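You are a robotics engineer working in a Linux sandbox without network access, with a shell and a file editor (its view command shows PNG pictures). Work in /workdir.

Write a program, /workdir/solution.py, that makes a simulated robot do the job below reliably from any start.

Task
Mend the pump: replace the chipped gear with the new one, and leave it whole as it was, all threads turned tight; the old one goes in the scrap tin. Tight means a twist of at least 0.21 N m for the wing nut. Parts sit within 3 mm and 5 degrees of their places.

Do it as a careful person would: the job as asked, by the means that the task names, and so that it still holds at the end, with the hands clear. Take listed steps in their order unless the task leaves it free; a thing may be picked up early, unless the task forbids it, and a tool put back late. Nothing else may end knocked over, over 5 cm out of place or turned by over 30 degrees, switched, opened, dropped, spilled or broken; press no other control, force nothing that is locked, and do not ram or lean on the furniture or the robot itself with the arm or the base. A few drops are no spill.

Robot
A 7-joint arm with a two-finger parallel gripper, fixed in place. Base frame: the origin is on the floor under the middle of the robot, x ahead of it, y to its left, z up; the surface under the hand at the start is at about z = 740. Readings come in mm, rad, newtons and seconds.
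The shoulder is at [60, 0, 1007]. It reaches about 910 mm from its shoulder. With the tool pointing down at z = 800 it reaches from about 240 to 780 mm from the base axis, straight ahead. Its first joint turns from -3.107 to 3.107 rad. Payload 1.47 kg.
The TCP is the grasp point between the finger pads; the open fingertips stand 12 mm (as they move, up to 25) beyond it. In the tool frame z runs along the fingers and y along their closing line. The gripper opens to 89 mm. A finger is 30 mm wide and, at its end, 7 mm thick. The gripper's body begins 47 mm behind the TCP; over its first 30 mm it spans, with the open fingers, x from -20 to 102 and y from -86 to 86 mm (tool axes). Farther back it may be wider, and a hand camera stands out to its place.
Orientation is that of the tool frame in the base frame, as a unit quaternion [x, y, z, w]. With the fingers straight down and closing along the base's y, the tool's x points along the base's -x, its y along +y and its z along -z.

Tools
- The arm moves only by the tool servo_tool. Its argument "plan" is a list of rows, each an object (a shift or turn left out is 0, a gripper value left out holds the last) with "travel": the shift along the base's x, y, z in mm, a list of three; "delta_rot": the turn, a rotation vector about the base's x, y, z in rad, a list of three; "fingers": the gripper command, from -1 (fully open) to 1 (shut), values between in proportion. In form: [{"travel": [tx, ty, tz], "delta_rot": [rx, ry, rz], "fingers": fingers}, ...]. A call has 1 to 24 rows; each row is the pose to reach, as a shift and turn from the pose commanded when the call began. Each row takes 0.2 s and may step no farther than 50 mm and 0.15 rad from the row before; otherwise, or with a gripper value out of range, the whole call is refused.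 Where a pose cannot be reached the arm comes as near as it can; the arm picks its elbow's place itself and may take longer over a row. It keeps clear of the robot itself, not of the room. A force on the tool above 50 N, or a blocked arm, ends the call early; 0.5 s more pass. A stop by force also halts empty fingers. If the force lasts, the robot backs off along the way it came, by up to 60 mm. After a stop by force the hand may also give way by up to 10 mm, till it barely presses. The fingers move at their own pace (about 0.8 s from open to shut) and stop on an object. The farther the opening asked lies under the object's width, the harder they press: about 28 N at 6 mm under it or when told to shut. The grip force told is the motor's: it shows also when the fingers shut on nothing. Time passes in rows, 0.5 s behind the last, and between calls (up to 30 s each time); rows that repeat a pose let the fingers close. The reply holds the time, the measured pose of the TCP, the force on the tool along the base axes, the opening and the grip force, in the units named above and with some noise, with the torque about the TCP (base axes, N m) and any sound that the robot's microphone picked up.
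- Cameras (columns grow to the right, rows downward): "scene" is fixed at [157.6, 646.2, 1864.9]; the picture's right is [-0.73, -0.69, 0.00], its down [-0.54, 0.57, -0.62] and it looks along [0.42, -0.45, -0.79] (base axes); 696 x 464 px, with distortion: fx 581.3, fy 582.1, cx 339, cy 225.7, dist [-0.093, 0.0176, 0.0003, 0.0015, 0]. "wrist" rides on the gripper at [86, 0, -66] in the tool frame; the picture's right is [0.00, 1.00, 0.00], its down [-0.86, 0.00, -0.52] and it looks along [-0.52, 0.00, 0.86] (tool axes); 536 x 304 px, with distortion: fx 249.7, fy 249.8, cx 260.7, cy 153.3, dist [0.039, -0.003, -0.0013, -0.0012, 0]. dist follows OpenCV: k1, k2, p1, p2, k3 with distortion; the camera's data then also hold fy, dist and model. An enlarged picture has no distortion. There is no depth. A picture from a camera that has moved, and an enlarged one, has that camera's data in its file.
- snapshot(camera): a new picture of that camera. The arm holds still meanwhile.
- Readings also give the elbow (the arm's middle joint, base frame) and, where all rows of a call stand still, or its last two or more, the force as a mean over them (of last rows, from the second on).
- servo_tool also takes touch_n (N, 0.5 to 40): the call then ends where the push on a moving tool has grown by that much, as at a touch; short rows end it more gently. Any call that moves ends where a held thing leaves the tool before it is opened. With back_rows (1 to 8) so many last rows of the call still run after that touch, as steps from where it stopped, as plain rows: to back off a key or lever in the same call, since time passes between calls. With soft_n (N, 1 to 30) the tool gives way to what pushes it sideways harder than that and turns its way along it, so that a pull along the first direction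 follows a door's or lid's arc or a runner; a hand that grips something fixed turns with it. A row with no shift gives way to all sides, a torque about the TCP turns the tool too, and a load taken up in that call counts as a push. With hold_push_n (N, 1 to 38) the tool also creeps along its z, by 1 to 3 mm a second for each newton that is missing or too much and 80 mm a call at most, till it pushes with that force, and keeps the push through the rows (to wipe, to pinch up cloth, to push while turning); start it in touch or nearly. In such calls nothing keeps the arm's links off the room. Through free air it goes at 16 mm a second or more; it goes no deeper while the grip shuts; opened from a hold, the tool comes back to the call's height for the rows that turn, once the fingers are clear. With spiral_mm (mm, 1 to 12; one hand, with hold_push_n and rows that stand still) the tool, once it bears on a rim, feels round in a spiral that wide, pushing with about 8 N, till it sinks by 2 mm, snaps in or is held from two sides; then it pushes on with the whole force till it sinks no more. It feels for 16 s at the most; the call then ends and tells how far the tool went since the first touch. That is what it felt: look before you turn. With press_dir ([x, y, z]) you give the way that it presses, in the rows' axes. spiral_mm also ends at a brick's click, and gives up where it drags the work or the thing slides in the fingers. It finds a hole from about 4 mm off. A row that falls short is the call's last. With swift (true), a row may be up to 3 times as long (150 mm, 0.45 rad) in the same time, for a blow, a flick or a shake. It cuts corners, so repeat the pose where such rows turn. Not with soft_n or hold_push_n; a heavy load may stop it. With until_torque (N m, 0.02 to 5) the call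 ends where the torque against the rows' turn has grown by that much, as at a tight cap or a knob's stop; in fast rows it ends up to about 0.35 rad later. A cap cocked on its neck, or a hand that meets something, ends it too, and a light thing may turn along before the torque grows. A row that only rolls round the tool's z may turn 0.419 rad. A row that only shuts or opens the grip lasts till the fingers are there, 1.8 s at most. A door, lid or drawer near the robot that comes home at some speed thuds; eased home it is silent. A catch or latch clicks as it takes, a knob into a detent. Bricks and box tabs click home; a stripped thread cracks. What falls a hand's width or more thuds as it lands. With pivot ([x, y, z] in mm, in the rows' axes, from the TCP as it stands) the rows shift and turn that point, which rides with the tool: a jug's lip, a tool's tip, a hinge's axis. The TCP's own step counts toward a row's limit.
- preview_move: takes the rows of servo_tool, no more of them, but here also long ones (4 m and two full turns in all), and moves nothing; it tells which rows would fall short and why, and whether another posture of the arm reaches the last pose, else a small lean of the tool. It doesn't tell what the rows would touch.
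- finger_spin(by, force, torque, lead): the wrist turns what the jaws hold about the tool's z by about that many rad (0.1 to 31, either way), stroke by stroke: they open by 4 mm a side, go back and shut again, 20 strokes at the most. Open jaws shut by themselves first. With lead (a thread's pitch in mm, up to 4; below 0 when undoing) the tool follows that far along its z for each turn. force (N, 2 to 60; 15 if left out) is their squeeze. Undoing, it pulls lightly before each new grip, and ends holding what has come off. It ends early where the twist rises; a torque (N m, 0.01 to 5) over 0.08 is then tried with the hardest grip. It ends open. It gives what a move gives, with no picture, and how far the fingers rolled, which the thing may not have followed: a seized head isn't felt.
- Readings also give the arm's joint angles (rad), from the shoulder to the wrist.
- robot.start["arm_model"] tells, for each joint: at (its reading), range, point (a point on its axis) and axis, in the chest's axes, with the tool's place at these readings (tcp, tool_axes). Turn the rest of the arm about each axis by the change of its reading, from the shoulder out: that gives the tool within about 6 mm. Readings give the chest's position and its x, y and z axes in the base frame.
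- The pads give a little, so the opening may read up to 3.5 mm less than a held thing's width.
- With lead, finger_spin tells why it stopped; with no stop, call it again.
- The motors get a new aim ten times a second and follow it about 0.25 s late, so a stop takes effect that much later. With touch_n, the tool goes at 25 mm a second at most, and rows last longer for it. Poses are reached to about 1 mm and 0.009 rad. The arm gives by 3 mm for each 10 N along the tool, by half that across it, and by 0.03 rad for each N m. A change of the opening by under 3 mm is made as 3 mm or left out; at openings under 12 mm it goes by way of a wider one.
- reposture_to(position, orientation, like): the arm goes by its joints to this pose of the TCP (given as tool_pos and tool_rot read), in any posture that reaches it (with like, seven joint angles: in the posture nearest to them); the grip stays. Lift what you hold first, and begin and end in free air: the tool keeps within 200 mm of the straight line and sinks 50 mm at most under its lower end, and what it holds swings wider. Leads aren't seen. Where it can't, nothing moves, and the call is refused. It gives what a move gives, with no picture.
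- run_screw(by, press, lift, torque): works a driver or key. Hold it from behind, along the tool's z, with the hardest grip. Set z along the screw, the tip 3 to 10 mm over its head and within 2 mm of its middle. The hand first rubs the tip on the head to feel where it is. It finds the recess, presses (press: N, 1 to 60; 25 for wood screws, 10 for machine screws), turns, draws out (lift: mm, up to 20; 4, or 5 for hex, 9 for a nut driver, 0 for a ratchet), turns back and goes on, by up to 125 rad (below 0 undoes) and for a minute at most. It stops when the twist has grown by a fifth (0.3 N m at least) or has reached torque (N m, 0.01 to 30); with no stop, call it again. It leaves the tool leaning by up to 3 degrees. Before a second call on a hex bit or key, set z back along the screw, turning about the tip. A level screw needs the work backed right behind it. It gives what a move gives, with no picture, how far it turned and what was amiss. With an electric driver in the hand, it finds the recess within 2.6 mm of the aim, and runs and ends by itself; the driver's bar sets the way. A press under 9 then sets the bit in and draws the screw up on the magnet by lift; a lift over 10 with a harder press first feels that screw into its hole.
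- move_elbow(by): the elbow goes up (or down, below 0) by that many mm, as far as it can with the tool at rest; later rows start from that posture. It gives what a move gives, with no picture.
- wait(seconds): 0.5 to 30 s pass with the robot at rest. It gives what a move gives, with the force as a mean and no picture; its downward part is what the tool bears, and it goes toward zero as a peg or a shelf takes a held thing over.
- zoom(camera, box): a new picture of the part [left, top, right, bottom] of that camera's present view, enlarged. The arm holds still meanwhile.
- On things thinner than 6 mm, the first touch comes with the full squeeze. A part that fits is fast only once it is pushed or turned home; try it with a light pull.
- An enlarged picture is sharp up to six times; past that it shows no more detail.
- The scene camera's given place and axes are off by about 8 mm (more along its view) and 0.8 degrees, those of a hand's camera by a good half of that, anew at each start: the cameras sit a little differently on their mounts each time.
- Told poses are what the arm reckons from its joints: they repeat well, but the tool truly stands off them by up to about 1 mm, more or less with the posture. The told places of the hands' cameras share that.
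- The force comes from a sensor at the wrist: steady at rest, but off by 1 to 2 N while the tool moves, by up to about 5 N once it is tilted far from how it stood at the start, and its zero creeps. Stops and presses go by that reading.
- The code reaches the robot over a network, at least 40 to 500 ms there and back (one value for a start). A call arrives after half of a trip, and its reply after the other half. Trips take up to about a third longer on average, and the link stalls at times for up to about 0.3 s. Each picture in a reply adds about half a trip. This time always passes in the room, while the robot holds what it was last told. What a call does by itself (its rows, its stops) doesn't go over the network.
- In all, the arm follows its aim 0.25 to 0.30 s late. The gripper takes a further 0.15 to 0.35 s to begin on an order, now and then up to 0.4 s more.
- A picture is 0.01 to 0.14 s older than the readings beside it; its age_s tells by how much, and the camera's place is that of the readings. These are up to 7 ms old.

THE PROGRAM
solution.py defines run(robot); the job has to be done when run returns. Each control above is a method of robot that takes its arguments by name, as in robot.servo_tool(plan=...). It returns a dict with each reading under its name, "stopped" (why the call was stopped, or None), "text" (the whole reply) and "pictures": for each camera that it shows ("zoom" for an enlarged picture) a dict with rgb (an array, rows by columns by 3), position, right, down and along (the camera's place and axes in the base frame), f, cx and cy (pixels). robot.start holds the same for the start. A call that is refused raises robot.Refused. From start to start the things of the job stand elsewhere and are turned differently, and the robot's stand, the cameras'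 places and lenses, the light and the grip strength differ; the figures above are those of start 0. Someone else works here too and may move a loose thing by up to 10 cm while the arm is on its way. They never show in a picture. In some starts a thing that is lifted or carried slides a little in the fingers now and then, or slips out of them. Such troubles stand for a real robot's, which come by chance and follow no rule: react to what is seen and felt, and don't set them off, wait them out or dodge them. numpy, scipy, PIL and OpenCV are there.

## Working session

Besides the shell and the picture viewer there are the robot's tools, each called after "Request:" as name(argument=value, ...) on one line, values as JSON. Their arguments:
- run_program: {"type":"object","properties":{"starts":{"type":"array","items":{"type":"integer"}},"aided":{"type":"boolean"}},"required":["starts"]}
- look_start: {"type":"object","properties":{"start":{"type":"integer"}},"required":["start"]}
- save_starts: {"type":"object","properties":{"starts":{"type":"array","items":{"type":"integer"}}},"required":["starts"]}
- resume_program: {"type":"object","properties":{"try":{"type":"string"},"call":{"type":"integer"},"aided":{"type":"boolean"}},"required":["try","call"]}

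Start 0 reads:
clock: 0.0
tool_pos: [444.0, 13.2, 1015.7]
tool_rot: [0.0, 1.0, 0.0, 0.001]
ft_force: [0.0, 0.0, 0.0]
wrist_torque: [0.0, 0.0, 0.0]
finger_gap: 88.8
finger_force: 0.1
joint angles: [1.421, -0.815, -1.025, 2.171, -0.674, 1.494, -2.506]
elbow: [74.9, -198.9, 1228.1]
chest position: [0.1, 0.0, 1007.0]
chest axes: [[1.0, 0.0004, 0.0], [-0.0004, 1.0, 0.0], [0.0, 0.0, 1.0]]
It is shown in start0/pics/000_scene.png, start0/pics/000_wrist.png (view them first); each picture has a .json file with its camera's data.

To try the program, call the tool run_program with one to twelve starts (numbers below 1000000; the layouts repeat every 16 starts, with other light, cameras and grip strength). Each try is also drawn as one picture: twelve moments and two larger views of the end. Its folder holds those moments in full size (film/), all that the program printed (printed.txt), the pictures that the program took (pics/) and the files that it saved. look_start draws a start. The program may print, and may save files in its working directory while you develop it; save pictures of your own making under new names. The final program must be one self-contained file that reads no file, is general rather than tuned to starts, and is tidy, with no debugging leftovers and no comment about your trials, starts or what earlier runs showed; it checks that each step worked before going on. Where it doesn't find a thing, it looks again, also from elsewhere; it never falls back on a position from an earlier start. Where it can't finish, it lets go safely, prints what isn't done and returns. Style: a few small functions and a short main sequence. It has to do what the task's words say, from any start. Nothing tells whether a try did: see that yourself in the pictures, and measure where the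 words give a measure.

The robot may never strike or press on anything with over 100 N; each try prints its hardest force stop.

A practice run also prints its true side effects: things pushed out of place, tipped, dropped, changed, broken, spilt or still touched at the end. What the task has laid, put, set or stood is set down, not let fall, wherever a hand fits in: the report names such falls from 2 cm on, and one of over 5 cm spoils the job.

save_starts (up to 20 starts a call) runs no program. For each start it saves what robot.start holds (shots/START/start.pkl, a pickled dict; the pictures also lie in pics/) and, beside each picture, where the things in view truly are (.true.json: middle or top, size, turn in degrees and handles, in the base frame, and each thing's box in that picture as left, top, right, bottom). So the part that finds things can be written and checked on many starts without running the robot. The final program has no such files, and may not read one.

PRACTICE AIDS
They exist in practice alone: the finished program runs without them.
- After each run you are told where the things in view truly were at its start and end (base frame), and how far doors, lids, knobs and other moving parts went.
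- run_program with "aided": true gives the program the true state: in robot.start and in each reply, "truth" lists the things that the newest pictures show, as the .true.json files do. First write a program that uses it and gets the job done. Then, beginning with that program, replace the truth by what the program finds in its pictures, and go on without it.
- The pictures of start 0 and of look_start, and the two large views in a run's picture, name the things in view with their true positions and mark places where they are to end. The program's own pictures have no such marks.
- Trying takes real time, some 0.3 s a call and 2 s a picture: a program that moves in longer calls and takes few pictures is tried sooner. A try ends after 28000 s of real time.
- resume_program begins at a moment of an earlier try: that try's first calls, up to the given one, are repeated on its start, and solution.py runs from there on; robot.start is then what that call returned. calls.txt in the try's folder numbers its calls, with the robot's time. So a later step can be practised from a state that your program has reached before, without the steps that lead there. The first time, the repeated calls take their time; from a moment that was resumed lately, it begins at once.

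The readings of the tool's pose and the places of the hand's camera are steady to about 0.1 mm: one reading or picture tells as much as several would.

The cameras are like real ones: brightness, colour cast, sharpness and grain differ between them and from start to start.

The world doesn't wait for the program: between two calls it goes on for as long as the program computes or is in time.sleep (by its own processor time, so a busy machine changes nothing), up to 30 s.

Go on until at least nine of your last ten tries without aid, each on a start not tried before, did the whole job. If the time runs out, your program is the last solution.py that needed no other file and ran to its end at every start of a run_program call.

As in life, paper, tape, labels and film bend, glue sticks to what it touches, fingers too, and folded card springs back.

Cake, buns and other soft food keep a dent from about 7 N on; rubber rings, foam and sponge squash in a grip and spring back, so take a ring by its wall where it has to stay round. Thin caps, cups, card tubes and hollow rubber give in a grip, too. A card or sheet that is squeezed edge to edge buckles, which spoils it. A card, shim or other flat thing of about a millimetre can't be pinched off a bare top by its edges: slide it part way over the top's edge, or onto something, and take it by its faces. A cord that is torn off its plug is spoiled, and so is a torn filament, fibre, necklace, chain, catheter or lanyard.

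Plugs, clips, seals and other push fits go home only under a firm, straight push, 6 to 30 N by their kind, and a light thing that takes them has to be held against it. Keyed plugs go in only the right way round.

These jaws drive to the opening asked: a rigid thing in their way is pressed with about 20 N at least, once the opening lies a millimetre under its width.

```bash
cd /workdir; ls -laR . | head -50; cat start0/pics/*.json; nproc; free -g; python3 -V; python3 -c "import cv2, scipy, numpy; print(cv2.__version__, scipy.__version__, numpy.__version__)"; pip list 2>/dev/null
```

```text
.:
total 16
drwxr-xr-x  4 agent agent 4096 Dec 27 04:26 .
drwxr-xr-x 22 root  root  4096 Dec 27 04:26 ..
drwxr-xr-x  2 agent agent 4096 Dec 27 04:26 pics
drwxr-xr-x  3 agent agent 4096 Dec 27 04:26 start0

./pics:
total 8
drwxr-xr-x 2 agent agent 4096 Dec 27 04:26 .
drwxr-xr-x 4 agent agent 4096 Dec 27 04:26 ..

./start0:
total 12
drwxr-xr-x 3 agent agent 4096 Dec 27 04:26 .
drwxr-xr-x 4 agent agent 4096 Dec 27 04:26 ..
drwxr-xr-x 2 agent agent 4096 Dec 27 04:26 pics

./start0/pics:
total 680
drwxr-xr-x 2 agent agent   4096 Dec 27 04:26 .
drwxr-xr-x 3 agent agent   4096 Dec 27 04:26 ..
-rw-r--r-- 1 agent agent    272 Jan  1  1970 000_scene.json
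-rw-r--r-- 1 agent agent 475365 Jan  1  1970 000_scene.png
-rw-r--r-- 1 agent agent    272 Jan  1  1970 000_wrist.json
-rw-r--r-- 1 agent agent 200652 Jan  1  1970 000_wrist.png
{"position": [157.6, 646.2, 1864.9], "right": [-0.727, -0.6867, 0.0], "down": [-0.5397, 0.5714, -0.6182], "along": [0.4245, -0.4494, -0.786], "f": 581.3, "cx": 339.0, "cy": 225.7, "fy": 582.1, "dist": [-0.093, 0.0176, 0.0003, 0.0015, 0], "model": "radial", "age_s": 0.096}{"position": [356.8, 13.3, 1081.0], "right": [-0.0005, 1.0, -0.0027], "down": [0.8547, 0.0019, 0.5191], "along": [0.5191, -0.0019, -0.8547], "f": 249.7, "cx": 260.7, "cy": 153.3, "fy": 249.8, "dist": [0.039, -0.003, -0.0013, -0.0012, 0], "model": "radial", "age_s": 0.099}2
               total        used        free      shared  buff/cache   available
Mem:               3           0           3           0           0           3
Swap:              0           0           0
Python 3.13.15
4.12.0 1.16.1 2.3.5
```

View /workdir/start0/pics/000_scene.png

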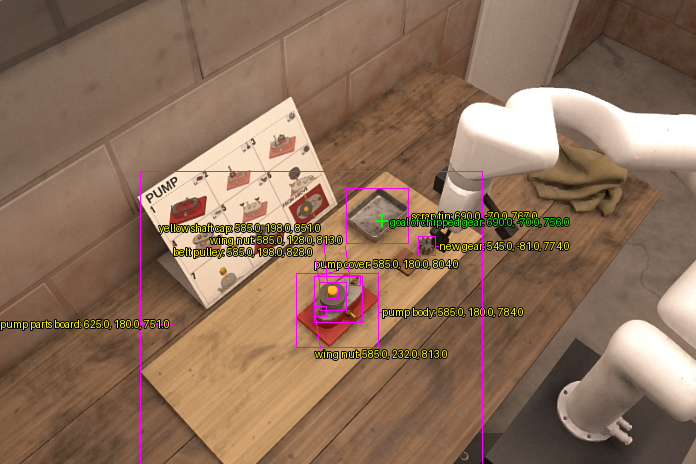

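View /workdir/start0/pics/000_wrist.png

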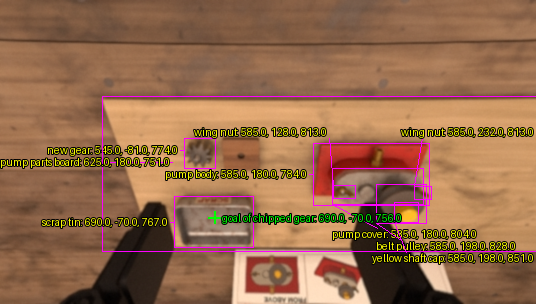

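Request:
save_starts(starts=[0,1,2,3,4,5,6,7,8,9,10,11,12,13,14,15])

```text
shots/0: start.pkl, pics/000_scene.true.json, pics/000_wrist.true.json
shots/1: start.pkl, pics/000_scene.true.json, pics/000_wrist.true.json
shots/2: start.pkl, pics/000_scene.true.json, pics/000_wrist.true.json
shots/3: start.pkl, pics/000_scene.true.json, pics/000_wrist.true.json
shots/4: start.pkl, pics/000_scene.true.json, pics/000_wrist.true.json
shots/5: start.pkl, pics/000_scene.true.json, pics/000_wrist.true.json
shots/6: start.pkl, pics/000_scene.true.json, pics/000_wrist.true.json
shots/7: start.pkl, pics/000_scene.true.json, pics/000_wrist.true.json
shots/8: start.pkl, pics/000_scene.true.json, pics/000_wrist.true.json
shots/9: start.pkl, pics/000_scene.true.json, pics/000_wrist.true.json
shots/10: start.pkl, pics/000_scene.true.json, pics/000_wrist.true.json
shots/11: start.pkl, pics/000_scene.true.json, pics/000_wrist.true.json
shots/12: start.pkl, pics/000_scene.true.json, pics/000_wrist.true.json
shots/13: start.pkl, pics/000_scene.true.json, pics/000_wrist.true.json
shots/14: start.pkl, pics/000_scene.true.json, pics/000_wrist.true.json
shots/15: start.pkl, pics/000_scene.true.json, pics/000_wrist.true.json
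```

Request:
look_start(start=1)

```text
clock: 0.0
tool_pos: [391.3, -9.9, 1118.8]
tool_rot: [0.0, 1.0, 0.0, 0.0]
ft_force: [0.0, 0.0, 0.0]
wrist_torque: [0.0, 0.0, 0.0]
finger_gap: 88.9
finger_force: 0.1
joint angles: [1.4, -0.935, -0.778, 1.998, -0.627, 1.85, -2.466]
elbow: [59.9, -217.1, 1210.9]
chest position: [0.0, 0.1, 1006.9]
chest axes: [[1.0, 0.0, 0.0], [0.0, 1.0, 0.0], [0.0, 0.0, 1.0]]
pictures: runs/002_start1/pics/000_scene.png, runs/002_start1/pics/000_wrist.png
```

```bash
cd /workdir; ls -R shots/0; cat shots/0/pics/000_scene.true.json; echo; python3 -c "
import pickle
d=pickle.load(open('shots/0/start.pkl','rb'))
for k,v in d.items():
    if k!='pictures': print(k,':',v)
for c,p in d['pictures'].items():
    print(c,{k:(v if k!='rgb' else v.shape) for k,v in p.items()})
"
```

```text
shots/0:
pics
start.pkl

shots/0/pics:
000_scene.json
000_scene.png
000_scene.true.json
000_wrist.json
000_wrist.png
000_wrist.true.json
{"time_s": 0.0, "things": [{"name": "new gear", "centre": [545.0, -81.0, 774.0], "size": [42.0, 40.0, 44.0], "yaw": -129.0, "tilt": 0, "foot_top_z": [752.0, 796.0], "box": [418, 236, 435, 255]}, {"name": "pump cover", "centre": [585.0, 180.0, 804.0], "size": [126.0, 58.0, 20.0], "yaw": -90.0, "tilt": 0, "foot_top_z": [794.0, 814.0], "box": [314, 276, 362, 322]}, {"name": "belt pulley", "centre": [585.0, 198.0, 828.0], "size": [56.0, 56.0, 28.0], "yaw": -90.0, "tilt": 0, "foot_top_z": [814.0, 842.0], "box": [319, 282, 346, 310]}, {"name": "wing nut", "centre": [585.0, 232.0, 813.0], "size": [30.0, 14.0, 18.0], "yaw": -90.0, "tilt": 0, "foot_top_z": [804.0, 822.0], "box": [315, 306, 326, 316]}, {"name": "wing nut", "centre": [585.0, 128.0, 813.0], "size": [30.0, 14.0, 18.0], "yaw": -90.0, "tilt": 0, "foot_top_z": [804.0, 822.0], "box": [349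, 275, 360, 285]}, {"name": "yellow shaft cap", "centre": [585.0, 198.0, 851.0], "size": [22.0, 22.0, 16.0], "yaw": -90.0, "tilt": 0, "foot_top_z": [843.0, 859.0], "box": [327, 285, 338, 298]}, {"name": "tin", "top": [690.0, -70.0, 756.0], "size": [124.0, 94.0], "yaw": -90.0}, {"name": "pump body", "centre": [585.0, 180.0, 784.0], "size": [160.0, 104.0, 64.0], "yaw": -90.0, "tilt": 0, "foot_top_z": [752.0, 816.0], "box": [296, 273, 378, 347]}, {"name": "pump parts board", "centre": [625.0, 180.0, 751.0], "size": [780.0, 310.0, 22.0], "yaw": -90.0, "tilt": 0, "foot_top_z": [740.0, 762.0], "box": [140, 171, 482, 473]}, {"name": "scrap tin", "centre": [690.0, -70.0, 767.0], "size": [130.0, 100.0, 30.0], "yaw": -90.0, "tilt": 0, "foot_top_z": [752.0, 782.0], "box": [346, 188, 408, 243]}]}
stopped : None
text : clock: 0.0
tool_pos: [444.0, 13.2, 1015.7]
tool_rot: [0.0, 1.0, 0.0, 0.001]
ft_force: [0.0, 0.0, 0.0]
wrist_torque: [0.0, 0.0, 0.0]
finger_gap: 88.8
finger_force: 0.1
joint angles: [1.421, -0.815, -1.025, 2.171, -0.674, 1.494, -2.506]
elbow: [74.9, -198.9, 1228.1]
chest position: [0.1, 0.0, 1007.0]
chest axes: [[1.0, 0.0004, 0.0], [-0.0004, 1.0, 0.0], [0.0, 0.0, 1.0]]
clock : 0.0
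tool_pos : [444.0, 13.2, 1015.7]
tool_rot : [0.0, 1.0, 0.0, 0.001]
ft_force : [0.0, 0.0, 0.0]
wrist_torque : [0.0, 0.0, 0.0]
finger_gap : 88.8
finger_force : 0.1
joint angles : [1.421, -0.815, -1.025, 2.171, -0.674, 1.494, -2.506]
elbow : [74.9, -198.9, 1228.1]
chest position : [0.1, 0.0, 1007.0]
chest axes : [[1.0, 0.0004, 0.0], [-0.0004, 1.0, 0.0], [0.0, 0.0, 1.0]]
arm_model : {'at': [1.42087, -0.81455, -1.02381, 2.17154, -0.67387, 1.49348, -2.50559], 'range': [[-3.05433, 3.05433], [-2.02458, 2.05949], [-3.05433, 3.05433], [-0.05236, 3.15905], [-3.05433, 3.05433], [-1.65806, 3.10669], [-3.05433, 3.05433]], 'point': [[60.0, 0.0, 0.0], [60.0, 0.0, 0.0], [28.2, -210.7, 201.1], [75.3, -198.9, 220.9], [382.4, -32.1, 255.4], [382.4, -32.1, 255.4], [443.7, 13.0, 158.5]], 'axis': [[0.0, 0.0, 1.0], [-0.9888, 0.1493, 0.0], [-0.1086, -0.7193, 0.6862], [-0.4267, 0.6572, 0.6213], [0.802, 0.5924, -0.0758], [-0.5942, 0.8043, -0.0012], [0.0019, -0.0001, -1.0]], 'slides': [False, False, False, False, False, False, False], 'tcp': [444.0, 13.0, 8.7], 'tool_axes': [[-1.0, -0.0003, -0.0019], [-0.0003, 1.0, -0.0001], [0.0019, -0.0001, -1.0]]}
scene {'position': array([ 157.6,  646.2, 1864.9]), 'right': array([-0.727 , -0.6867,  0.    ]), 'down': array([-0.5397,  0.5714, -0.6182]), 'along': array([ 0.4245, -0.4494, -0.786 ]), 'f': 581.3, 'cx': 339.0, 'cy': 225.7, 'fy': 582.1, 'dist': array([-0.093 ,  0.0176,  0.0003,  0.0015,  0.    ]), 'model': 'radial', 'age_s': 0.096, 'rgb': (464, 696, 3)}
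wrist {'position': array([ 356.8,   13.3, 1081. ]), 'right': array([-5.0e-04,  1.0e+00, -2.7e-03]), 'down': array([0.8547, 0.0019, 0.5191]), 'along': array([ 0.5191, -0.0019, -0.8547]), 'f': 249.7, 'cx': 260.7, 'cy': 153.3, 'fy': 249.8, 'dist': array([ 0.039 , -0.003 , -0.0013, -0.0012,  0.    ]), 'model': 'radial', 'age_s': 0.099, 'rgb': (304, 536, 3)}
```

View /workdir/runs/002_start1/pics/000_scene.png

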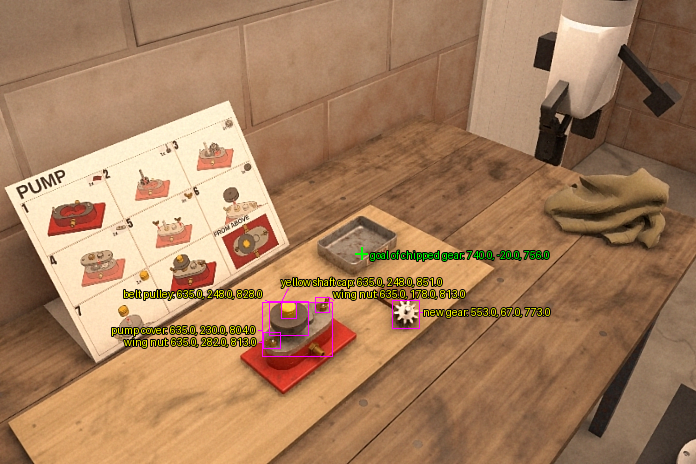

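```bash
cd /workdir; python3 -c "
import json,pickle
for s in range(16):
    d=pickle.load(open(f'shots/{s}/start.pkl','rb'))
    print('== ',s,d['tool_pos'],d['tool_rot'],d['chest position'],'scene',d['pictures']['scene']['position'],d['pictures']['scene']['f'],d['pictures']['wrist']['f'], d['pictures']['wrist']['rgb'].shape)
    seen={}
    for c in ['scene','wrist']:
        for t in json.load(open(f'shots/{s}/pics/000_{c}.true.json'))['things']:
            seen[(t['name'],tuple(t.get('centre',t.get('top'))))]=t
    for k,t in sorted(seen.items()):
        print('   ',k[0],k[1],t['size'],t['yaw'],t.get('tilt'))
"
```

```text
==  0 [444.0, 13.2, 1015.7] [0.0, 1.0, 0.0, 0.001] [0.1, 0.0, 1007.0] scene [ 157.6  646.2 1864.9] 581.3 249.7 (304, 536, 3)
    belt pulley (585.0, 198.0, 828.0) [56.0, 56.0, 28.0] -90.0 0
    new gear (545.0, -81.0, 774.0) [42.0, 40.0, 44.0] -129.0 0
    pump body (585.0, 180.0, 784.0) [160.0, 104.0, 64.0] -90.0 0
    pump cover (585.0, 180.0, 804.0) [126.0, 58.0, 20.0] -90.0 0
    pump parts board (625.0, 180.0, 751.0) [780.0, 310.0, 22.0] -90.0 0
    scrap tin (690.0, -70.0, 767.0) [130.0, 100.0, 30.0] -90.0 0
    tin (690.0, -70.0, 756.0) [124.0, 94.0] -90.0 None
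    wing nut (585.0, 128.0, 813.0) [30.0, 14.0, 18.0] -90.0 0
    wing nut (585.0, 232.0, 813.0) [30.0, 14.0, 18.0] -90.0 0
    yellow shaft cap (585.0, 198.0, 851.0) [22.0, 22.0, 16.0] -90.0 0
==  1 [391.3, -9.9, 1118.8] [0.0, 1.0, 0.0, 0.0] [0.0, 0.1, 1006.9] scene [ 167.7  635.6 1425.7] 581.3 249.7 (304, 536, 3)
    belt pulley (635.0, 248.0, 828.0) [56.0, 56.0, 28.0] -90.0 0
    new gear (553.0, 67.0, 773.0) [42.0, 40.0, 44.0] 121.0 27
    pump cover (635.0, 230.0, 804.0) [126.0, 58.0, 20.0] -90.0 0
    tin (740.0, -20.0, 756.0) [124.0, 94.0] -90.0 None
    wing nut (635.0, 178.0, 813.0) [30.0, 14.0, 18.0] -90.0 0
    wing nut (635.0, 282.0, 813.0) [30.0, 14.0, 18.0] -90.0 0
    yellow shaft cap (635.0, 248.0, 851.0) [22.0, 22.0, 16.0] -90.0 0
==  2 [388.5, -51.5, 1052.8] [0.002, 1.0, 0.002, 0.0] [-0.0, 0.1, 1007.1] scene [ 162.8  568.2 1531.9] 581.3 249.7 (304, 536, 3)
    belt pulley (585.0, 298.0, 828.0) [56.0, 56.0, 28.0] -90.0 0
    new gear (559.0, 151.0, 774.0) [42.0, 40.0, 44.0] 44.0 0
    pump cover (585.0, 280.0, 804.0) [126.0, 58.0, 20.0] -90.0 0
    scrap tin (645.0, 37.0, 767.0) [130.0, 100.0, 30.0] 86.0 0
    tin (645.0, 37.0, 756.0) [124.0, 94.0] 86.0 None
    wing nut (585.0, 228.0, 813.0) [30.0, 14.0, 18.0] -90.0 0
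    wing nut (585.0, 332.0, 813.0) [30.0, 14.0, 18.0] -90.0 0
    yellow shaft cap (585.0, 298.0, 851.0) [22.0, 22.0, 16.0] -90.0 0
==  3 [437.3, -264.9, 1120.3] [0.0, 1.0, 0.0, 0.001] [0.0, -0.0, 1006.9] scene [   6.4  646.  1808.4] 581.3 249.7 (304, 536, 3)
    belt pulley (585.0, 198.0, 828.0) [56.0, 56.0, 28.0] -90.0 0Traceback (most recent call last):
  File "<string>", line 11, in <module>
    print('   ',k[0],k[1],t['size'],t['yaw'],t.get('tilt'))
                          ~^^^^^^^^
KeyError: 'size'
```

```bash
cd /workdir; mkdir -p dev; python3 -c "
import cv2,numpy as np
for c in ['scene','wrist']:
    ims=[cv2.imread(f'shots/{s}/pics/000_{c}.png') for s in range(16)]
    ims=[cv2.resize(i,(480,int(480*ims[0].shape[0]/ims[0].shape[1]))) for i in ims]
    cv2.imwrite(f'dev/all_{c}.png',np.vstack([np.hstack(ims[r*4:r*4+4]) for r in range(4)]))
"
```

```text
(no output)
```

```bash
cd /workdir; python3 -c "
import json,pickle
for s in range(3,16):
    d=pickle.load(open(f'shots/{s}/start.pkl','rb'))
    print('== ',s,d['tool_pos'],'scene',d['pictures']['scene']['position'])
    seen={}
    for c in ['scene','wrist']:
        for t in json.load(open(f'shots/{s}/pics/000_{c}.true.json'))['things']:
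            seen[(t['name'],tuple(t.get('centre',t.get('top',[0]))))]=t
    for k,t in sorted(seen.items()):
        if k[0] in ('tin','wing nut','yellow shaft cap'): continue
        print('   ',k[0],k[1],t.get('size'),t.get('yaw'),t.get('tilt'), t if 'size' not in t else '')
"
```

```text
==  3 [437.3, -264.9, 1120.3] scene [   6.4  646.  1808.4]
    belt pulley (585.0, 198.0, 828.0) [56.0, 56.0, 28.0] -90.0 0 
    khaki work shorts (379.0, -544.0, 775.0) None None None {'name': 'khaki work shorts', 'centre': [379.0, -544.0, 775.0], 'corners': [[271.0, -499.0, 749.0], [406.0, -668.0, 758.0], [511.0, -590.0, 752.0], [432.0, -421.0, 750.0]], 'top_z': 869.0, 'own_corners': [[365.0, -592.0, 741.0], [486.0, -584.0, 741.0], [496.0, -476.0, 744.0], [347.0, -452.0, 743.0]], 'lies_open': 0.17, 'neck': [451.0, -522.0, 741.0], 'box': [-23, -9, 166, 109]}
    new gear (493.0, -83.0, 774.0) [42.0, 40.0, 44.0] -66.0 0 
    pump cover (585.0, 180.0, 804.0) [126.0, 58.0, 20.0] -90.0 0 
==  4 [281.0, 380.7, 1072.2] scene [  99.3 -243.2 1481.2]
    belt pulley (585.0, 298.0, 828.0) [56.0, 56.0, 28.0] -90.0 0 
    new gear (517.0, -2.0, 774.0) [42.0, 40.0, 44.0] -36.0 0 
    pump body (585.0, 280.0, 784.0) [160.0, 104.0, 64.0] -90.0 0 
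    pump cover (585.0, 280.0, 804.0) [126.0, 58.0, 20.0] -90.0 0 
==  5 [390.7, -29.6, 1072.7] scene [ 255.3  975.2 1625.9]
    belt pulley (585.0, 198.0, 828.0) [56.0, 56.0, 28.0] -90.0 0 
    new gear (535.0, -93.0, 774.0) [42.0, 40.0, 44.0] -109.0 0 
    pump body (585.0, 180.0, 784.0) [160.0, 104.0, 64.0] -90.0 0 
    pump cover (585.0, 180.0, 804.0) [126.0, 58.0, 20.0] -90.0 0 
    scrap tin (690.0, -70.0, 767.0) [130.0, 100.0, 30.0] -90.0 0 
==  6 [415.8, -203.3, 1024.6] scene [ 318.7  676.  1456.3]
    belt pulley (685.0, 248.0, 828.0) [56.0, 56.0, 28.0] -90.0 0 
    khaki work shorts (478.0, -494.0, 775.0) None None None {'name': 'khaki work shorts', 'centre': [478.0, -494.0, 775.0], 'corners': [[371.0, -449.0, 749.0], [506.0, -618.0, 758.0], [610.0, -540.0, 752.0], [532.0, -371.0, 750.0]], 'top_z': 869.0, 'own_corners': [[465.0, -542.0, 741.0], [586.0, -534.0, 741.0], [595.0, -426.0, 744.0], [447.0, -402.0, 743.0]], 'lies_open': 0.17, 'neck': [551.0, -473.0, 741.0], 'box': [-22, 34, 158, 191]}
    new gear (584.0, -37.0, 774.0) [42.0, 40.0, 44.0] 54.0 0 
    pump cover (685.0, 230.0, 804.0) [126.0, 58.0, 20.0] -90.0 0 
==  7 [424.5, -148.8, 1026.7] scene [ 299.4  690.8 1414.3]
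    belt pulley (685.0, 248.0, 828.0) [56.0, 56.0, 28.0] -90.0 0 
    khaki work shorts (479.0, -494.0, 775.0) None None None {'name': 'khaki work shorts', 'centre': [479.0, -494.0, 775.0], 'corners': [[371.0, -449.0, 749.0], [506.0, -618.0, 758.0], [611.0, -540.0, 752.0], [532.0, -371.0, 750.0]], 'top_z': 869.0, 'own_corners': [[465.0, -542.0, 741.0], [586.0, -534.0, 741.0], [596.0, -426.0, 744.0], [447.0, -402.0, 743.0]], 'lies_open': 0.17, 'neck': [551.0, -472.0, 741.0], 'box': [-22, 26, 119, 187]}
    new gear (547.0, 6.0, 761.0) [42.0, 40.0, 44.0] 9.0 27 
    pump cover (685.0, 230.0, 804.0) [126.0, 58.0, 20.0] -90.0 0 
==  8 [400.2, 231.7, 1054.0] scene [ 238.   120.3 2026.3]
    belt pulley (635.0, 298.0, 828.0) [56.0, 56.0, 28.0] -90.0 0 
    new gear (539.0, 5.0, 774.0) [42.0, 40.0, 44.0] 38.0 0 
    pump body (635.0, 280.0, 784.0) [160.0, 104.0, 64.0] -90.0 0 
    pump cover (635.0, 280.0, 804.0) [126.0, 58.0, 20.0] -90.0 0 
    pump parts board (675.0, 280.0, 751.0) [780.0, 310.0, 22.0] -90.0 0 
==  9 [438.1, -290.8, 1089.3] scene [  91.   482.  1436.3]
    belt pulley (585.0, 148.0, 828.0) [56.0, 56.0, 28.0] -90.0 0 
    khaki work shorts (379.0, -594.0, 775.0) None None None {'name': 'khaki work shorts', 'centre': [379.0, -594.0, 775.0], 'corners': [[271.0, -549.0, 749.0], [406.0, -718.0, 758.0], [511.0, -640.0, 752.0], [432.0, -471.0, 750.0]], 'top_z': 869.0, 'own_corners': [[365.0, -642.0, 741.0], [486.0, -634.0, 741.0], [496.0, -526.0, 744.0], [347.0, -502.0, 743.0]], 'lies_open': 0.17, 'neck': [451.0, -572.0, 741.0], 'box': [-23, -9, 144, 113]}
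    new gear (511.0, -129.0, 774.0) [42.0, 40.0, 44.0] -90.0 0 
    pump cover (585.0, 130.0, 804.0) [126.0, 58.0, 20.0] -90.0 0 
    scrap tin (690.0, -120.0, 767.0) [130.0, 100.0, 30.0] -90.0 0 
==  10 [399.6, -211.2, 1117.6] scene [ 173.   473.8 1545.7]
    belt pulley (585.0, 198.0, 828.0) [56.0, 56.0, 28.0] -90.0 0 
    new gear (550.0, -71.0, 774.0) [42.0, 40.0, 44.0] -21.0 0 
    pump cover (585.0, 180.0, 804.0) [126.0, 58.0, 20.0] -90.0 0 
==  11 [340.2, 162.9, 1087.7] scene [ -11.2 -452.7 1721.4]
    belt pulley (585.0, 298.0, 828.0) [56.0, 56.0, 28.0] -90.0 0 
    new gear (516.0, 150.0, 774.0) [42.0, 40.0, 44.0] -112.0 0 
    pump body (585.0, 280.0, 784.0) [160.0, 104.0, 64.0] -90.0 0 
    pump cover (585.0, 280.0, 804.0) [126.0, 58.0, 20.0] -90.0 0 
    scrap tin (575.0, -1.0, 767.0) [130.0, 100.0, 30.0] -1.0 0 
==  12 [387.5, 329.3, 1102.4] scene [ 183.8 -266.5 1386.3]
    belt pulley (635.0, 348.0, 828.0) [56.0, 56.0, 28.0] -90.0 0 
    new gear (590.0, 76.0, 774.0) [42.0, 40.0, 44.0] -158.0 0 
    pump body (635.0, 330.0, 784.0) [160.0, 104.0, 64.0] -90.0 0 
    pump cover (635.0, 330.0, 804.0) [126.0, 58.0, 20.0] -90.0 0 
==  13 [376.6, -108.9, 1071.5] scene [ 163.7  516.6 1366.9]
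    belt pulley (735.0, 148.0, 828.0) [56.0, 56.0, 28.0] -90.0 0 
    new gear (658.0, -43.0, 774.0) [42.0, 40.0, 44.0] -100.0 0 
    pump cover (735.0, 130.0, 804.0) [126.0, 58.0, 20.0] -90.0 0 
==  14 [397.3, 227.5, 1051.0] scene [4.1240e+02 1.4000e+00 1.7316e+03]
    belt pulley (585.0, 148.0, 828.0) [56.0, 56.0, 28.0] -90.0 0 
    new gear (452.0, -38.0, 761.0) [42.0, 40.0, 44.0] 100.0 27 
    pump body (585.0, 130.0, 784.0) [160.0, 104.0, 64.0] -90.0 0 
    pump cover (585.0, 130.0, 804.0) [126.0, 58.0, 20.0] -90.0 0 
    pump parts board (625.0, 130.0, 751.0) [780.0, 310.0, 22.0] -90.0 0 
==  15 [169.4, 384.8, 1022.0] scene [ 329.5  116.5 1787.3]
    belt pulley (585.0, 298.0, 828.0) [56.0, 56.0, 28.0] -90.0 0 
    new gear (531.0, 35.0, 773.0) [42.0, 40.0, 44.0] -4.0 27 
    pump cover (585.0, 280.0, 804.0) [126.0, 58.0, 20.0] -90.0 0 
```

View /workdir/dev/all_scene.png

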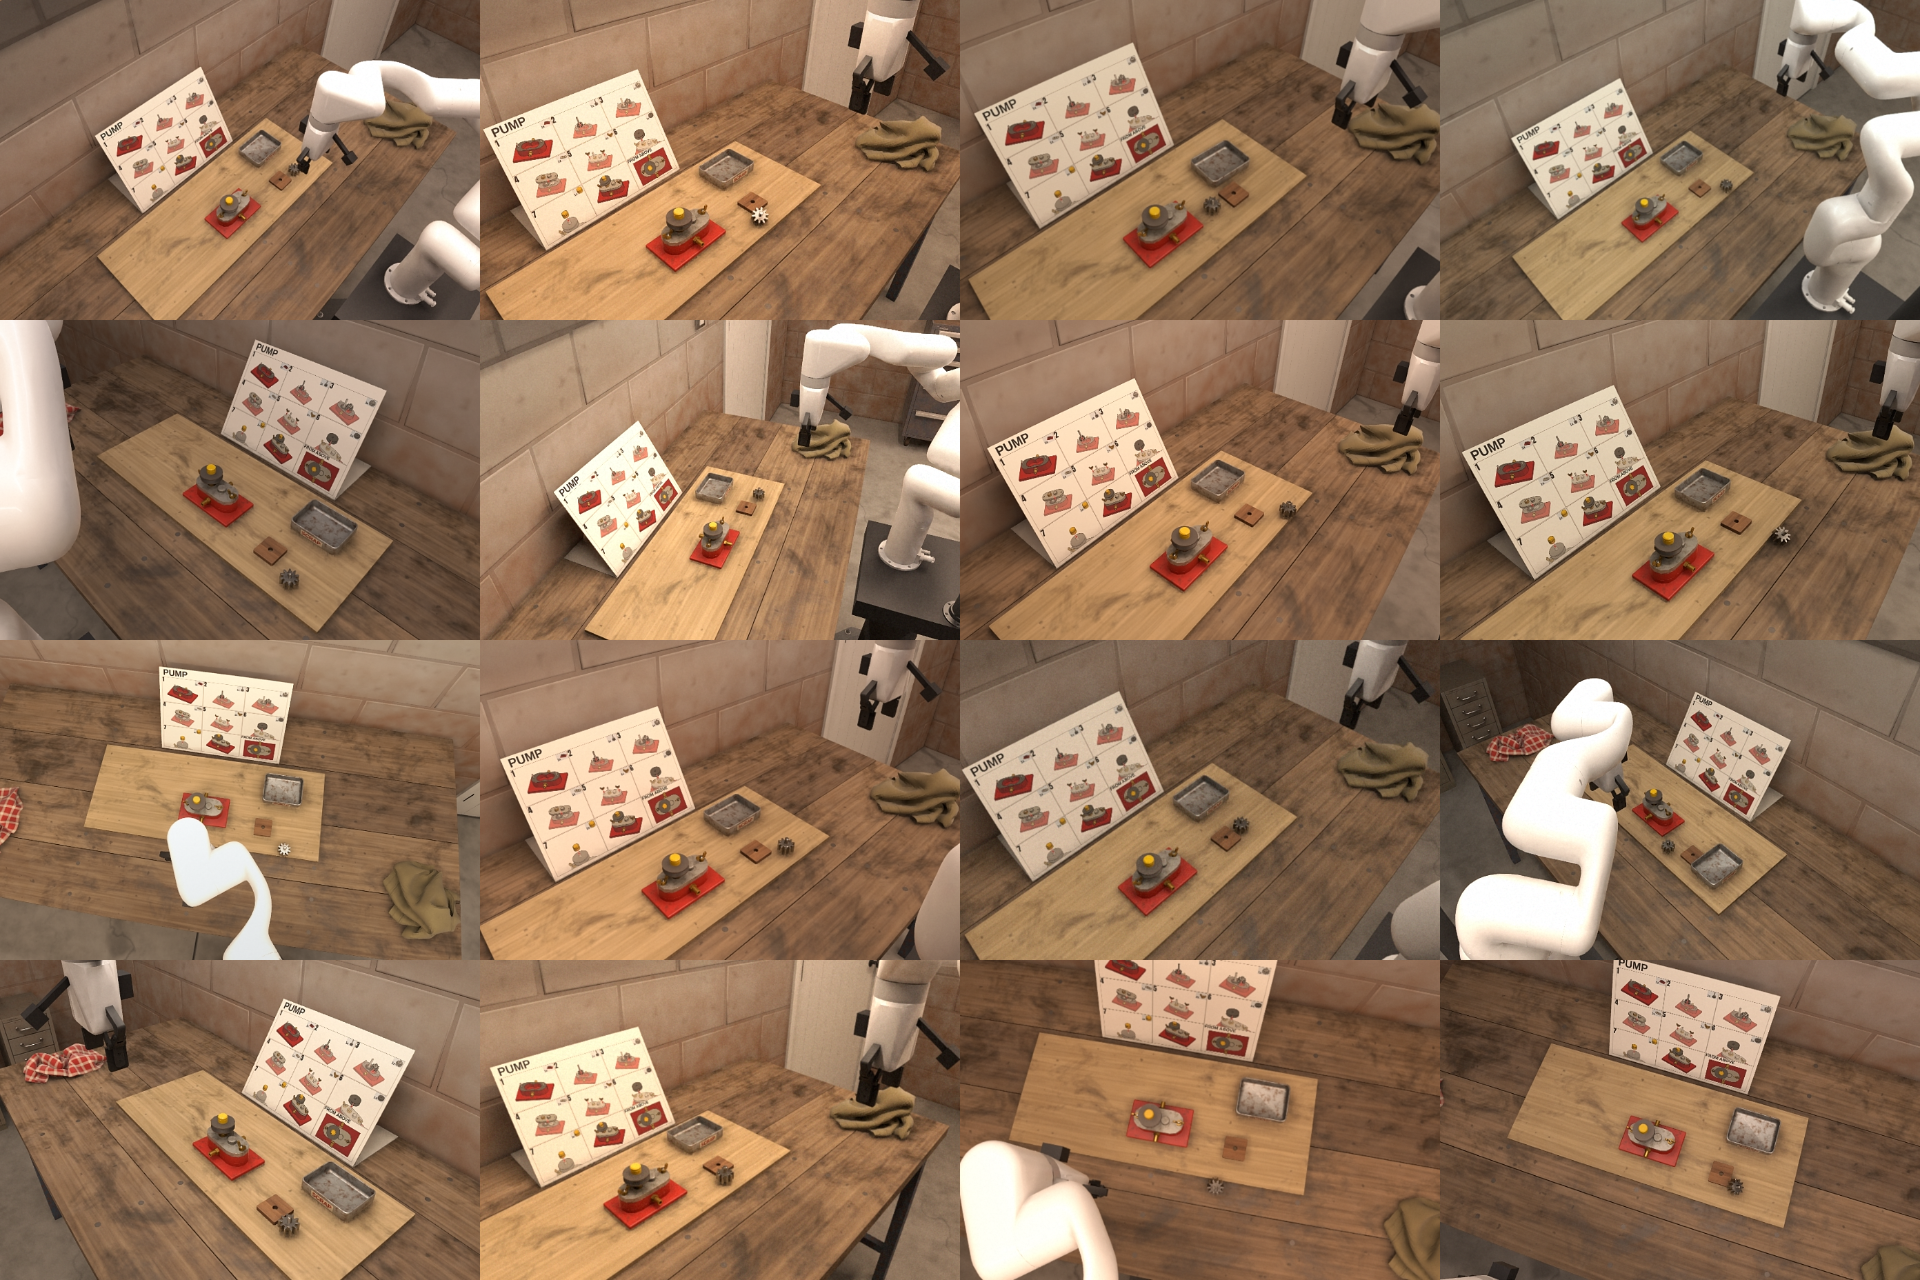

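View /workdir/dev/all_wrist.png

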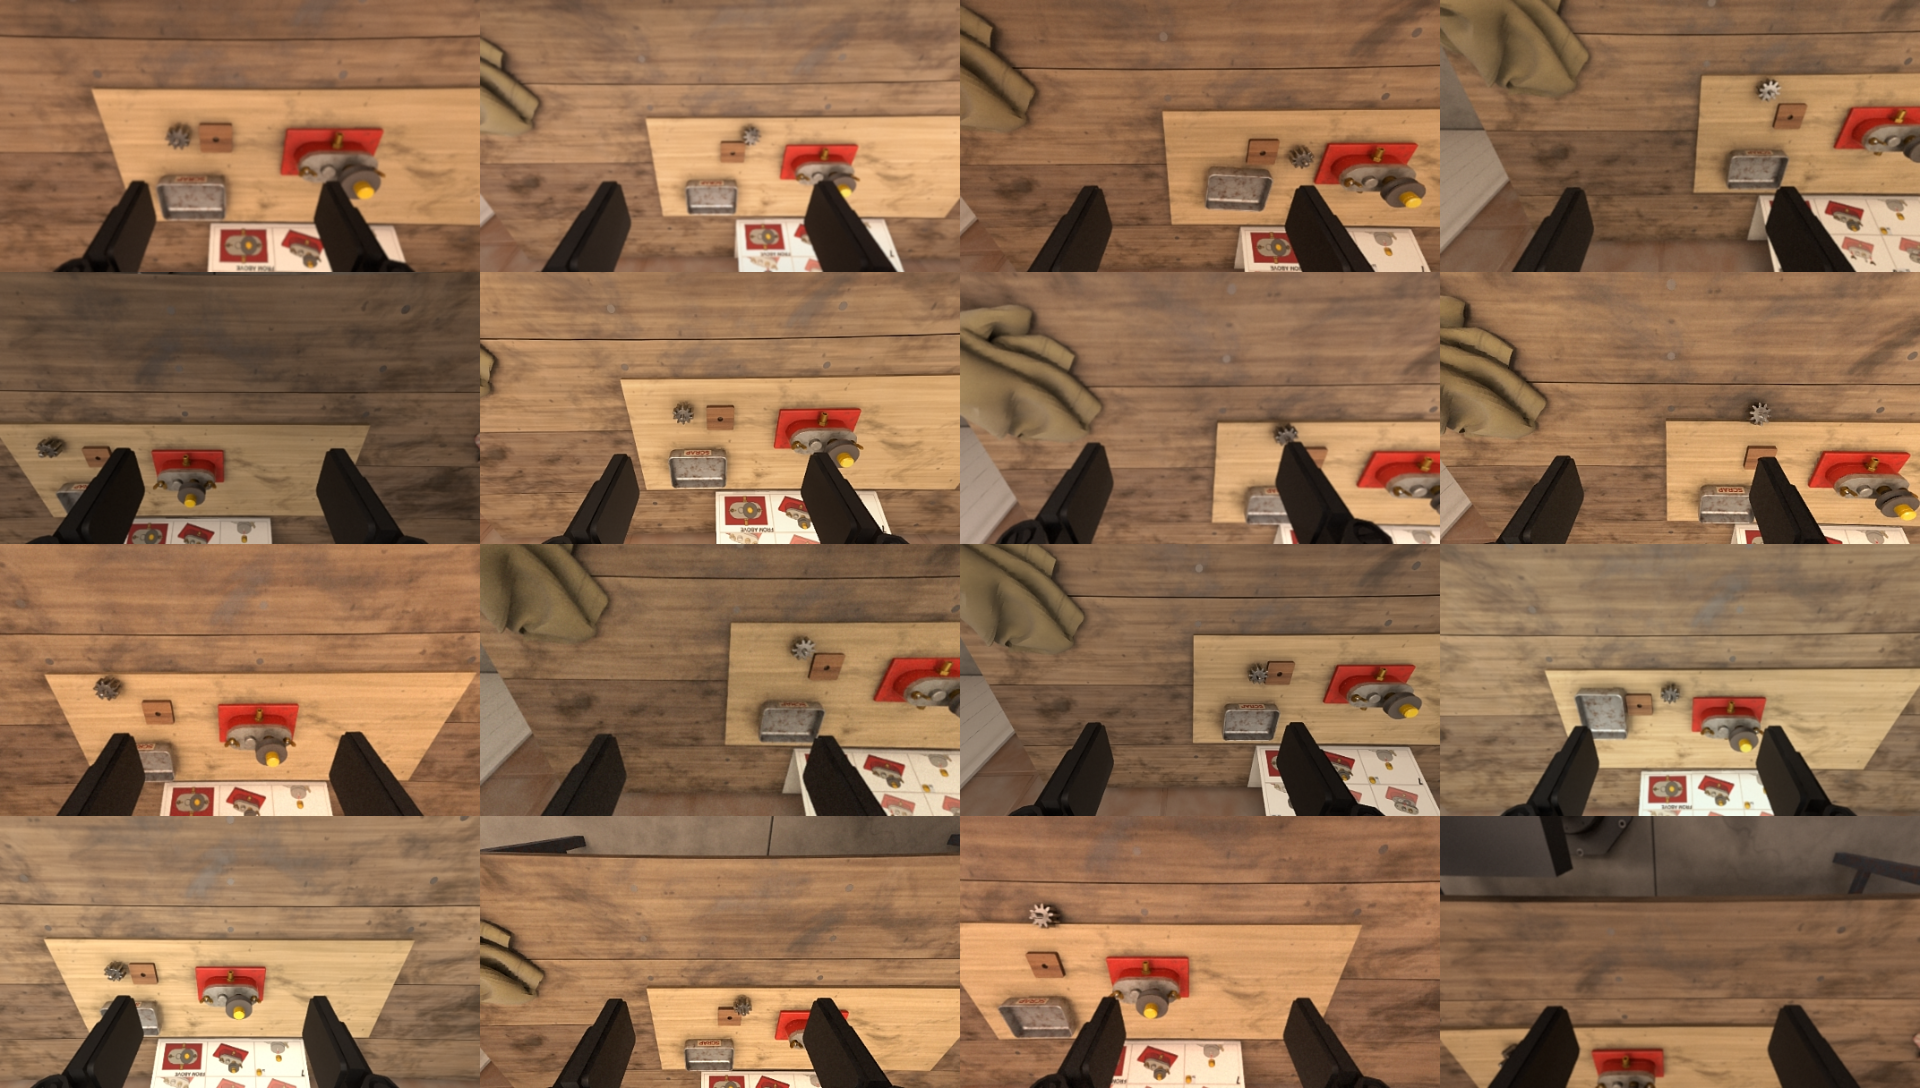

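```bash
cd /workdir; cat > dev/base.py <<'EOF'
import numpy as np, cv2, pickle
from scipy.spatial.transform import Rotation as Rot

DOWN = Rot.from_quat([0, 1, 0, 0])
def down(yaw): return Rot.from_euler('z', yaw) * DOWN

class Arm:
    def __init__(s, robot):
        s.r = robot; s.last = robot.start
        s.p = np.array(s.last['tool_pos'], float); s.R = Rot.from_quat(s.last['tool_rot'])
    def call(s, name, **k):
        s.last = getattr(s.r, name)(**k)
        print('>>', name, {a: b for a, b in k.items() if a != 'plan'}, '|', s.last['text'].replace('\n', '; ')[:900])
        return s.last
    def sync(s):
        s.p = np.array(s.last['tool_pos'], float); s.R = Rot.from_quat(s.last['tool_rot'])
    def go(s, p=None, R=None, f=None, step=45, rstep=0.14, hold=0, **k):
        p = s.p if p is None else np.array(p, float); R = s.R if R is None else R
        d = p - s.p; rv = (R * s.R.inv()).as_rotvec()
        n = max(1, int(np.ceil(max(np.linalg.norm(d) / step, np.linalg.norm(rv) / rstep))))
        done = 0
        while done < n:
            m = min(24 - hold, n - done)
            rows = [dict(travel=list(d * i / n), delta_rot=list(rv * i / n)) for i in range(1, m + 1)]
            rows += [dict(rows[-1]) for _ in range(hold)]
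            if f is not None: rows[0]['fingers'] = f
            r = s.call('servo_tool', plan=rows, **k)
            if r['stopped']:
                s.sync(); return r
            s.p = s.p + d * m / n; s.R = Rot.from_rotvec(rv * m / n) * s.R
            done += m
        return r
def proj(pic, P):
    d = np.array(P, float) - pic['position']
    x, y, z = d @ pic['right'], d @ pic['down'], d @ pic['along']
    x, y = x / z, y / z
    if pic.get('dist') is not None:
        k1, k2, p1, p2, k3 = pic['dist']; r2 = x*x + y*y; g = 1 + k1*r2 + k2*r2*r2
        x, y = x*g + 2*p1*x*y + p2*(r2 + 2*x*x), y*g + p1*(r2 + 2*y*y) + 2*p2*x*y
    return np.stack([pic['cx'] + pic['f']*x, pic['cy'] + pic.get('fy', pic['f'])*y], -1)
def zoom_at(a, P, half, cam='wrist'):
    pic = a.call('snapshot', camera=cam)['pictures'][cam]
    u, v = proj(pic, P); w = half * pic['f'] / ((np.array(P) - pic['position']) @ pic['along'])
    H, W = pic['rgb'].shape[:2]
    box = [max(0, u - w), max(0, v - w*.75), min(W, u + w), min(H, v + w*.75)]
    return a.call('zoom', camera=cam, box=[int(b) for b in box])['pictures']['zoom']
EOF
cat dev/base.py > solution.py; cat >> solution.py <<'EOF'
def run(robot):
    a = Arm(robot)
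    print(robot.start.get('truth'))
    for box in ([0,90,300,370],[0,150,150,290],[90,120,200,230],[160,100,270,200],[40,220,150,330],[120,180,230,290],[190,170,300,280],[80,260,180,360],[230,270,370,400],[360,280,440,350]):
        z = a.call('zoom', camera='scene', box=box)
        print({k:(v if k!='rgb' else v.shape) for k,v in z['pictures']['zoom'].items()})
    a.go([635,230,930], down(0))
    print(a.last['pictures'].keys())
    zoom_at(a, [635,230,820], 90)
    a.go([560,230,900], down(0))
    zoom_at(a, [635,230,820], 90)
    zoom_at(a, [635,178,815], 30)
    zoom_at(a, [635,248,840], 40)
    a.go([550,67,830], down(0))
    zoom_at(a, [553,67,773], 40)
    a.go([550,67,850], down(1.2))
    zoom_at(a, [553,67,773], 40)
    a.go([550,67,850], down(-1.2))
    zoom_at(a, [553,67,773], 40)
EOF
```

```text
(no output)
```

Request:
run_program(starts=[1], aided=true)

```text
start 1: the program ran to its end; ended at 18 s after 29 calls; force stops 0; side effects: none; picture: runs/003_start1/film.png
truly, at the start (base frame, mm): new gear middle [553.0, 67.0, 773.0], turned 121.0 degrees; pump cover middle [635.0, 230.0, 804.0], turned -90.0 degrees; belt pulley middle [635.0, 248.0, 828.0], turned -90.0 degrees; wing nut middle [635.0, 282.0, 813.0], turned -90.0 degrees; wing nut middle [635.0, 178.0, 813.0], turned -90.0 degrees; yellow shaft cap middle [635.0, 248.0, 851.0], turned -90.0 degrees; tin top [740.0, -20.0, 756.0], turned -90.0 degrees
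truly, at the end (base frame, mm): new gear middle [553.0, 67.0, 773.0], turned 121.0 degrees; pump cover middle [635.0, 230.0, 804.0], turned -90.0 degrees; belt pulley middle [635.0, 248.0, 828.0], turned -90.0 degrees; wing nut middle [635.0, 282.0, 813.0], turned -90.0 degrees; wing nut middle [635.0, 178.0, 813.0], turned -90.0 degrees; yellow shaft cap middle [635.0, 248.0, 851.0], turned -90.0 degrees; tin top [740.0, -20.0, 756.0], turned -90.0 degrees; pump body middle [635.0, 230.0, 784.0], turned -90.0 degrees; scrap tin middle [740.0, -20.0, 767.0], turned -90.0 degrees; pump parts board middle [675.0, 230.0, 751.0], turned -90.0 degrees; gear pump leaflet middle [948.0, 263.0, 873.0], turned -89.0 degrees
t position: [0.0, 0.1, 1006.9]; chest axes: [[1.0, 0.0, 0.0], [0.0, 1.0, 0.0], [0.0, 0.0, 1.0]]
>> snapshot {'camera': 'wrist'} | taken
>> zoom {'camera': 'wrist', 'box': [153, 148, 369, 304]} | 1.99 times; it has an f, cx and cy of its own
>> snapshot {'camera': 'wrist'} | taken
>> zoom {'camera': 'wrist', 'box': [164, 198, 235, 251]} | 5.80 times; it has an f, cx and cy of its own
>> snapshot {'camera': 'wrist'} | taken
>> zoom {'camera': 'wrist', 'box': [232, 211, 337, 289]} | 3.98 times; it has an f, cx and cy of its own
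>> servo_tool {} | clock: 9.4; tool_pos: [549.7, 68.1, 830.2]; tool_rot: [-0.001, 1.0, 0.002, -0.001]; ft_force: [0.1, 0.3, 0.0]; wrist_torque: [-0.04, 0.03, -0.01]; finger_gap: 88.9; finger_force: 0.1; joint angles: [2.115, -0.81, -1.819, 2.056, -0.923, 1.072, -2.384]; elbow: [218.0, -162.8, 1200.1]; joints allow a turn about the tool's z of: [5.934, -0.698]; chest position: [0.0, 0.1, 1006.9]; chest axes: [[1.0, -0.0001, 0.0], [0.0001, 1.0, 0.0], [0.0, 0.0, 1.0]]
>> snapshot {'camera': 'wrist'} | taken
>> zoom {'camera': 'wrist', 'box': [194, 126, 327, 226]} | 3.07 times; it has an f, cx and cy of its own
>> servo_tool {} | clock: 12.3; tool_pos: [550.1, 66.0, 843.8]; tool_rot: [-0.429, 0.903, 0.0, 0.001]; ft_force: [0.4, -0.1, -0.1]; wrist_torque: [-0.01, 0.06, 0.0]; finger_gap: 88.9; finger_force: 0.0; joint angles: [2.119, -1.656, -1.307, 1.998, -1.543, 1.845, -3.06]; elbow: [256.2, -224.0, 995.0]; out of reach, approached as far as the arm can: row 8 (row 8: joint 7 at its end (1 is at the shoulder); short by 4.0 mm and 0.175 rad); joints allow a turn about the tool's z of: [6.109, 0.0]; chest position: [0.0, 0.1, 1006.9]; chest axes: [[1.0, -0.0001, 0.0], [0.0001, 1.0, 0.0], [0.0, 0.0, 1.0]]
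>> snapshot {'camera': 'wrist'} | taken
>> zoom {'camera': 'wrist', 'box': [196, 116, 319, 208]} | 3.33 times; it has an f, cx and cy of its own
>> servo_tool {} | clock: 17.1; tool_pos: [549.7, 66.2, 843.6]; tool_rot: [0.689, 0.725, 0.001, 0.001]; ft_force: [0.3, 0.0, 0.1]; wrist_torque: [0.0, 0.06, 0.0]; finger_gap: 88.9; finger_force: 0.2; joint angles: [2.112, -1.627, -1.326, 1.998, -1.522, 1.817, -0.654]; elbow: [255.0, -225.0, 1002.9]; joints allow a turn about the tool's z of: [3.665, -2.269]; chest position: [0.0, 0.1, 1006.9]; chest axes: [[1.0, 0.0, 0.0], [0.0, 1.0, 0.0], [0.0, 0.0, 1.0]]
>> snapshot {'camera': 'wrist'} | taken
>> zoom {'camera': 'wrist', 'box': [204, 110, 328, 203]} | 3.30 times; it has an f, cx and cy of its own
```

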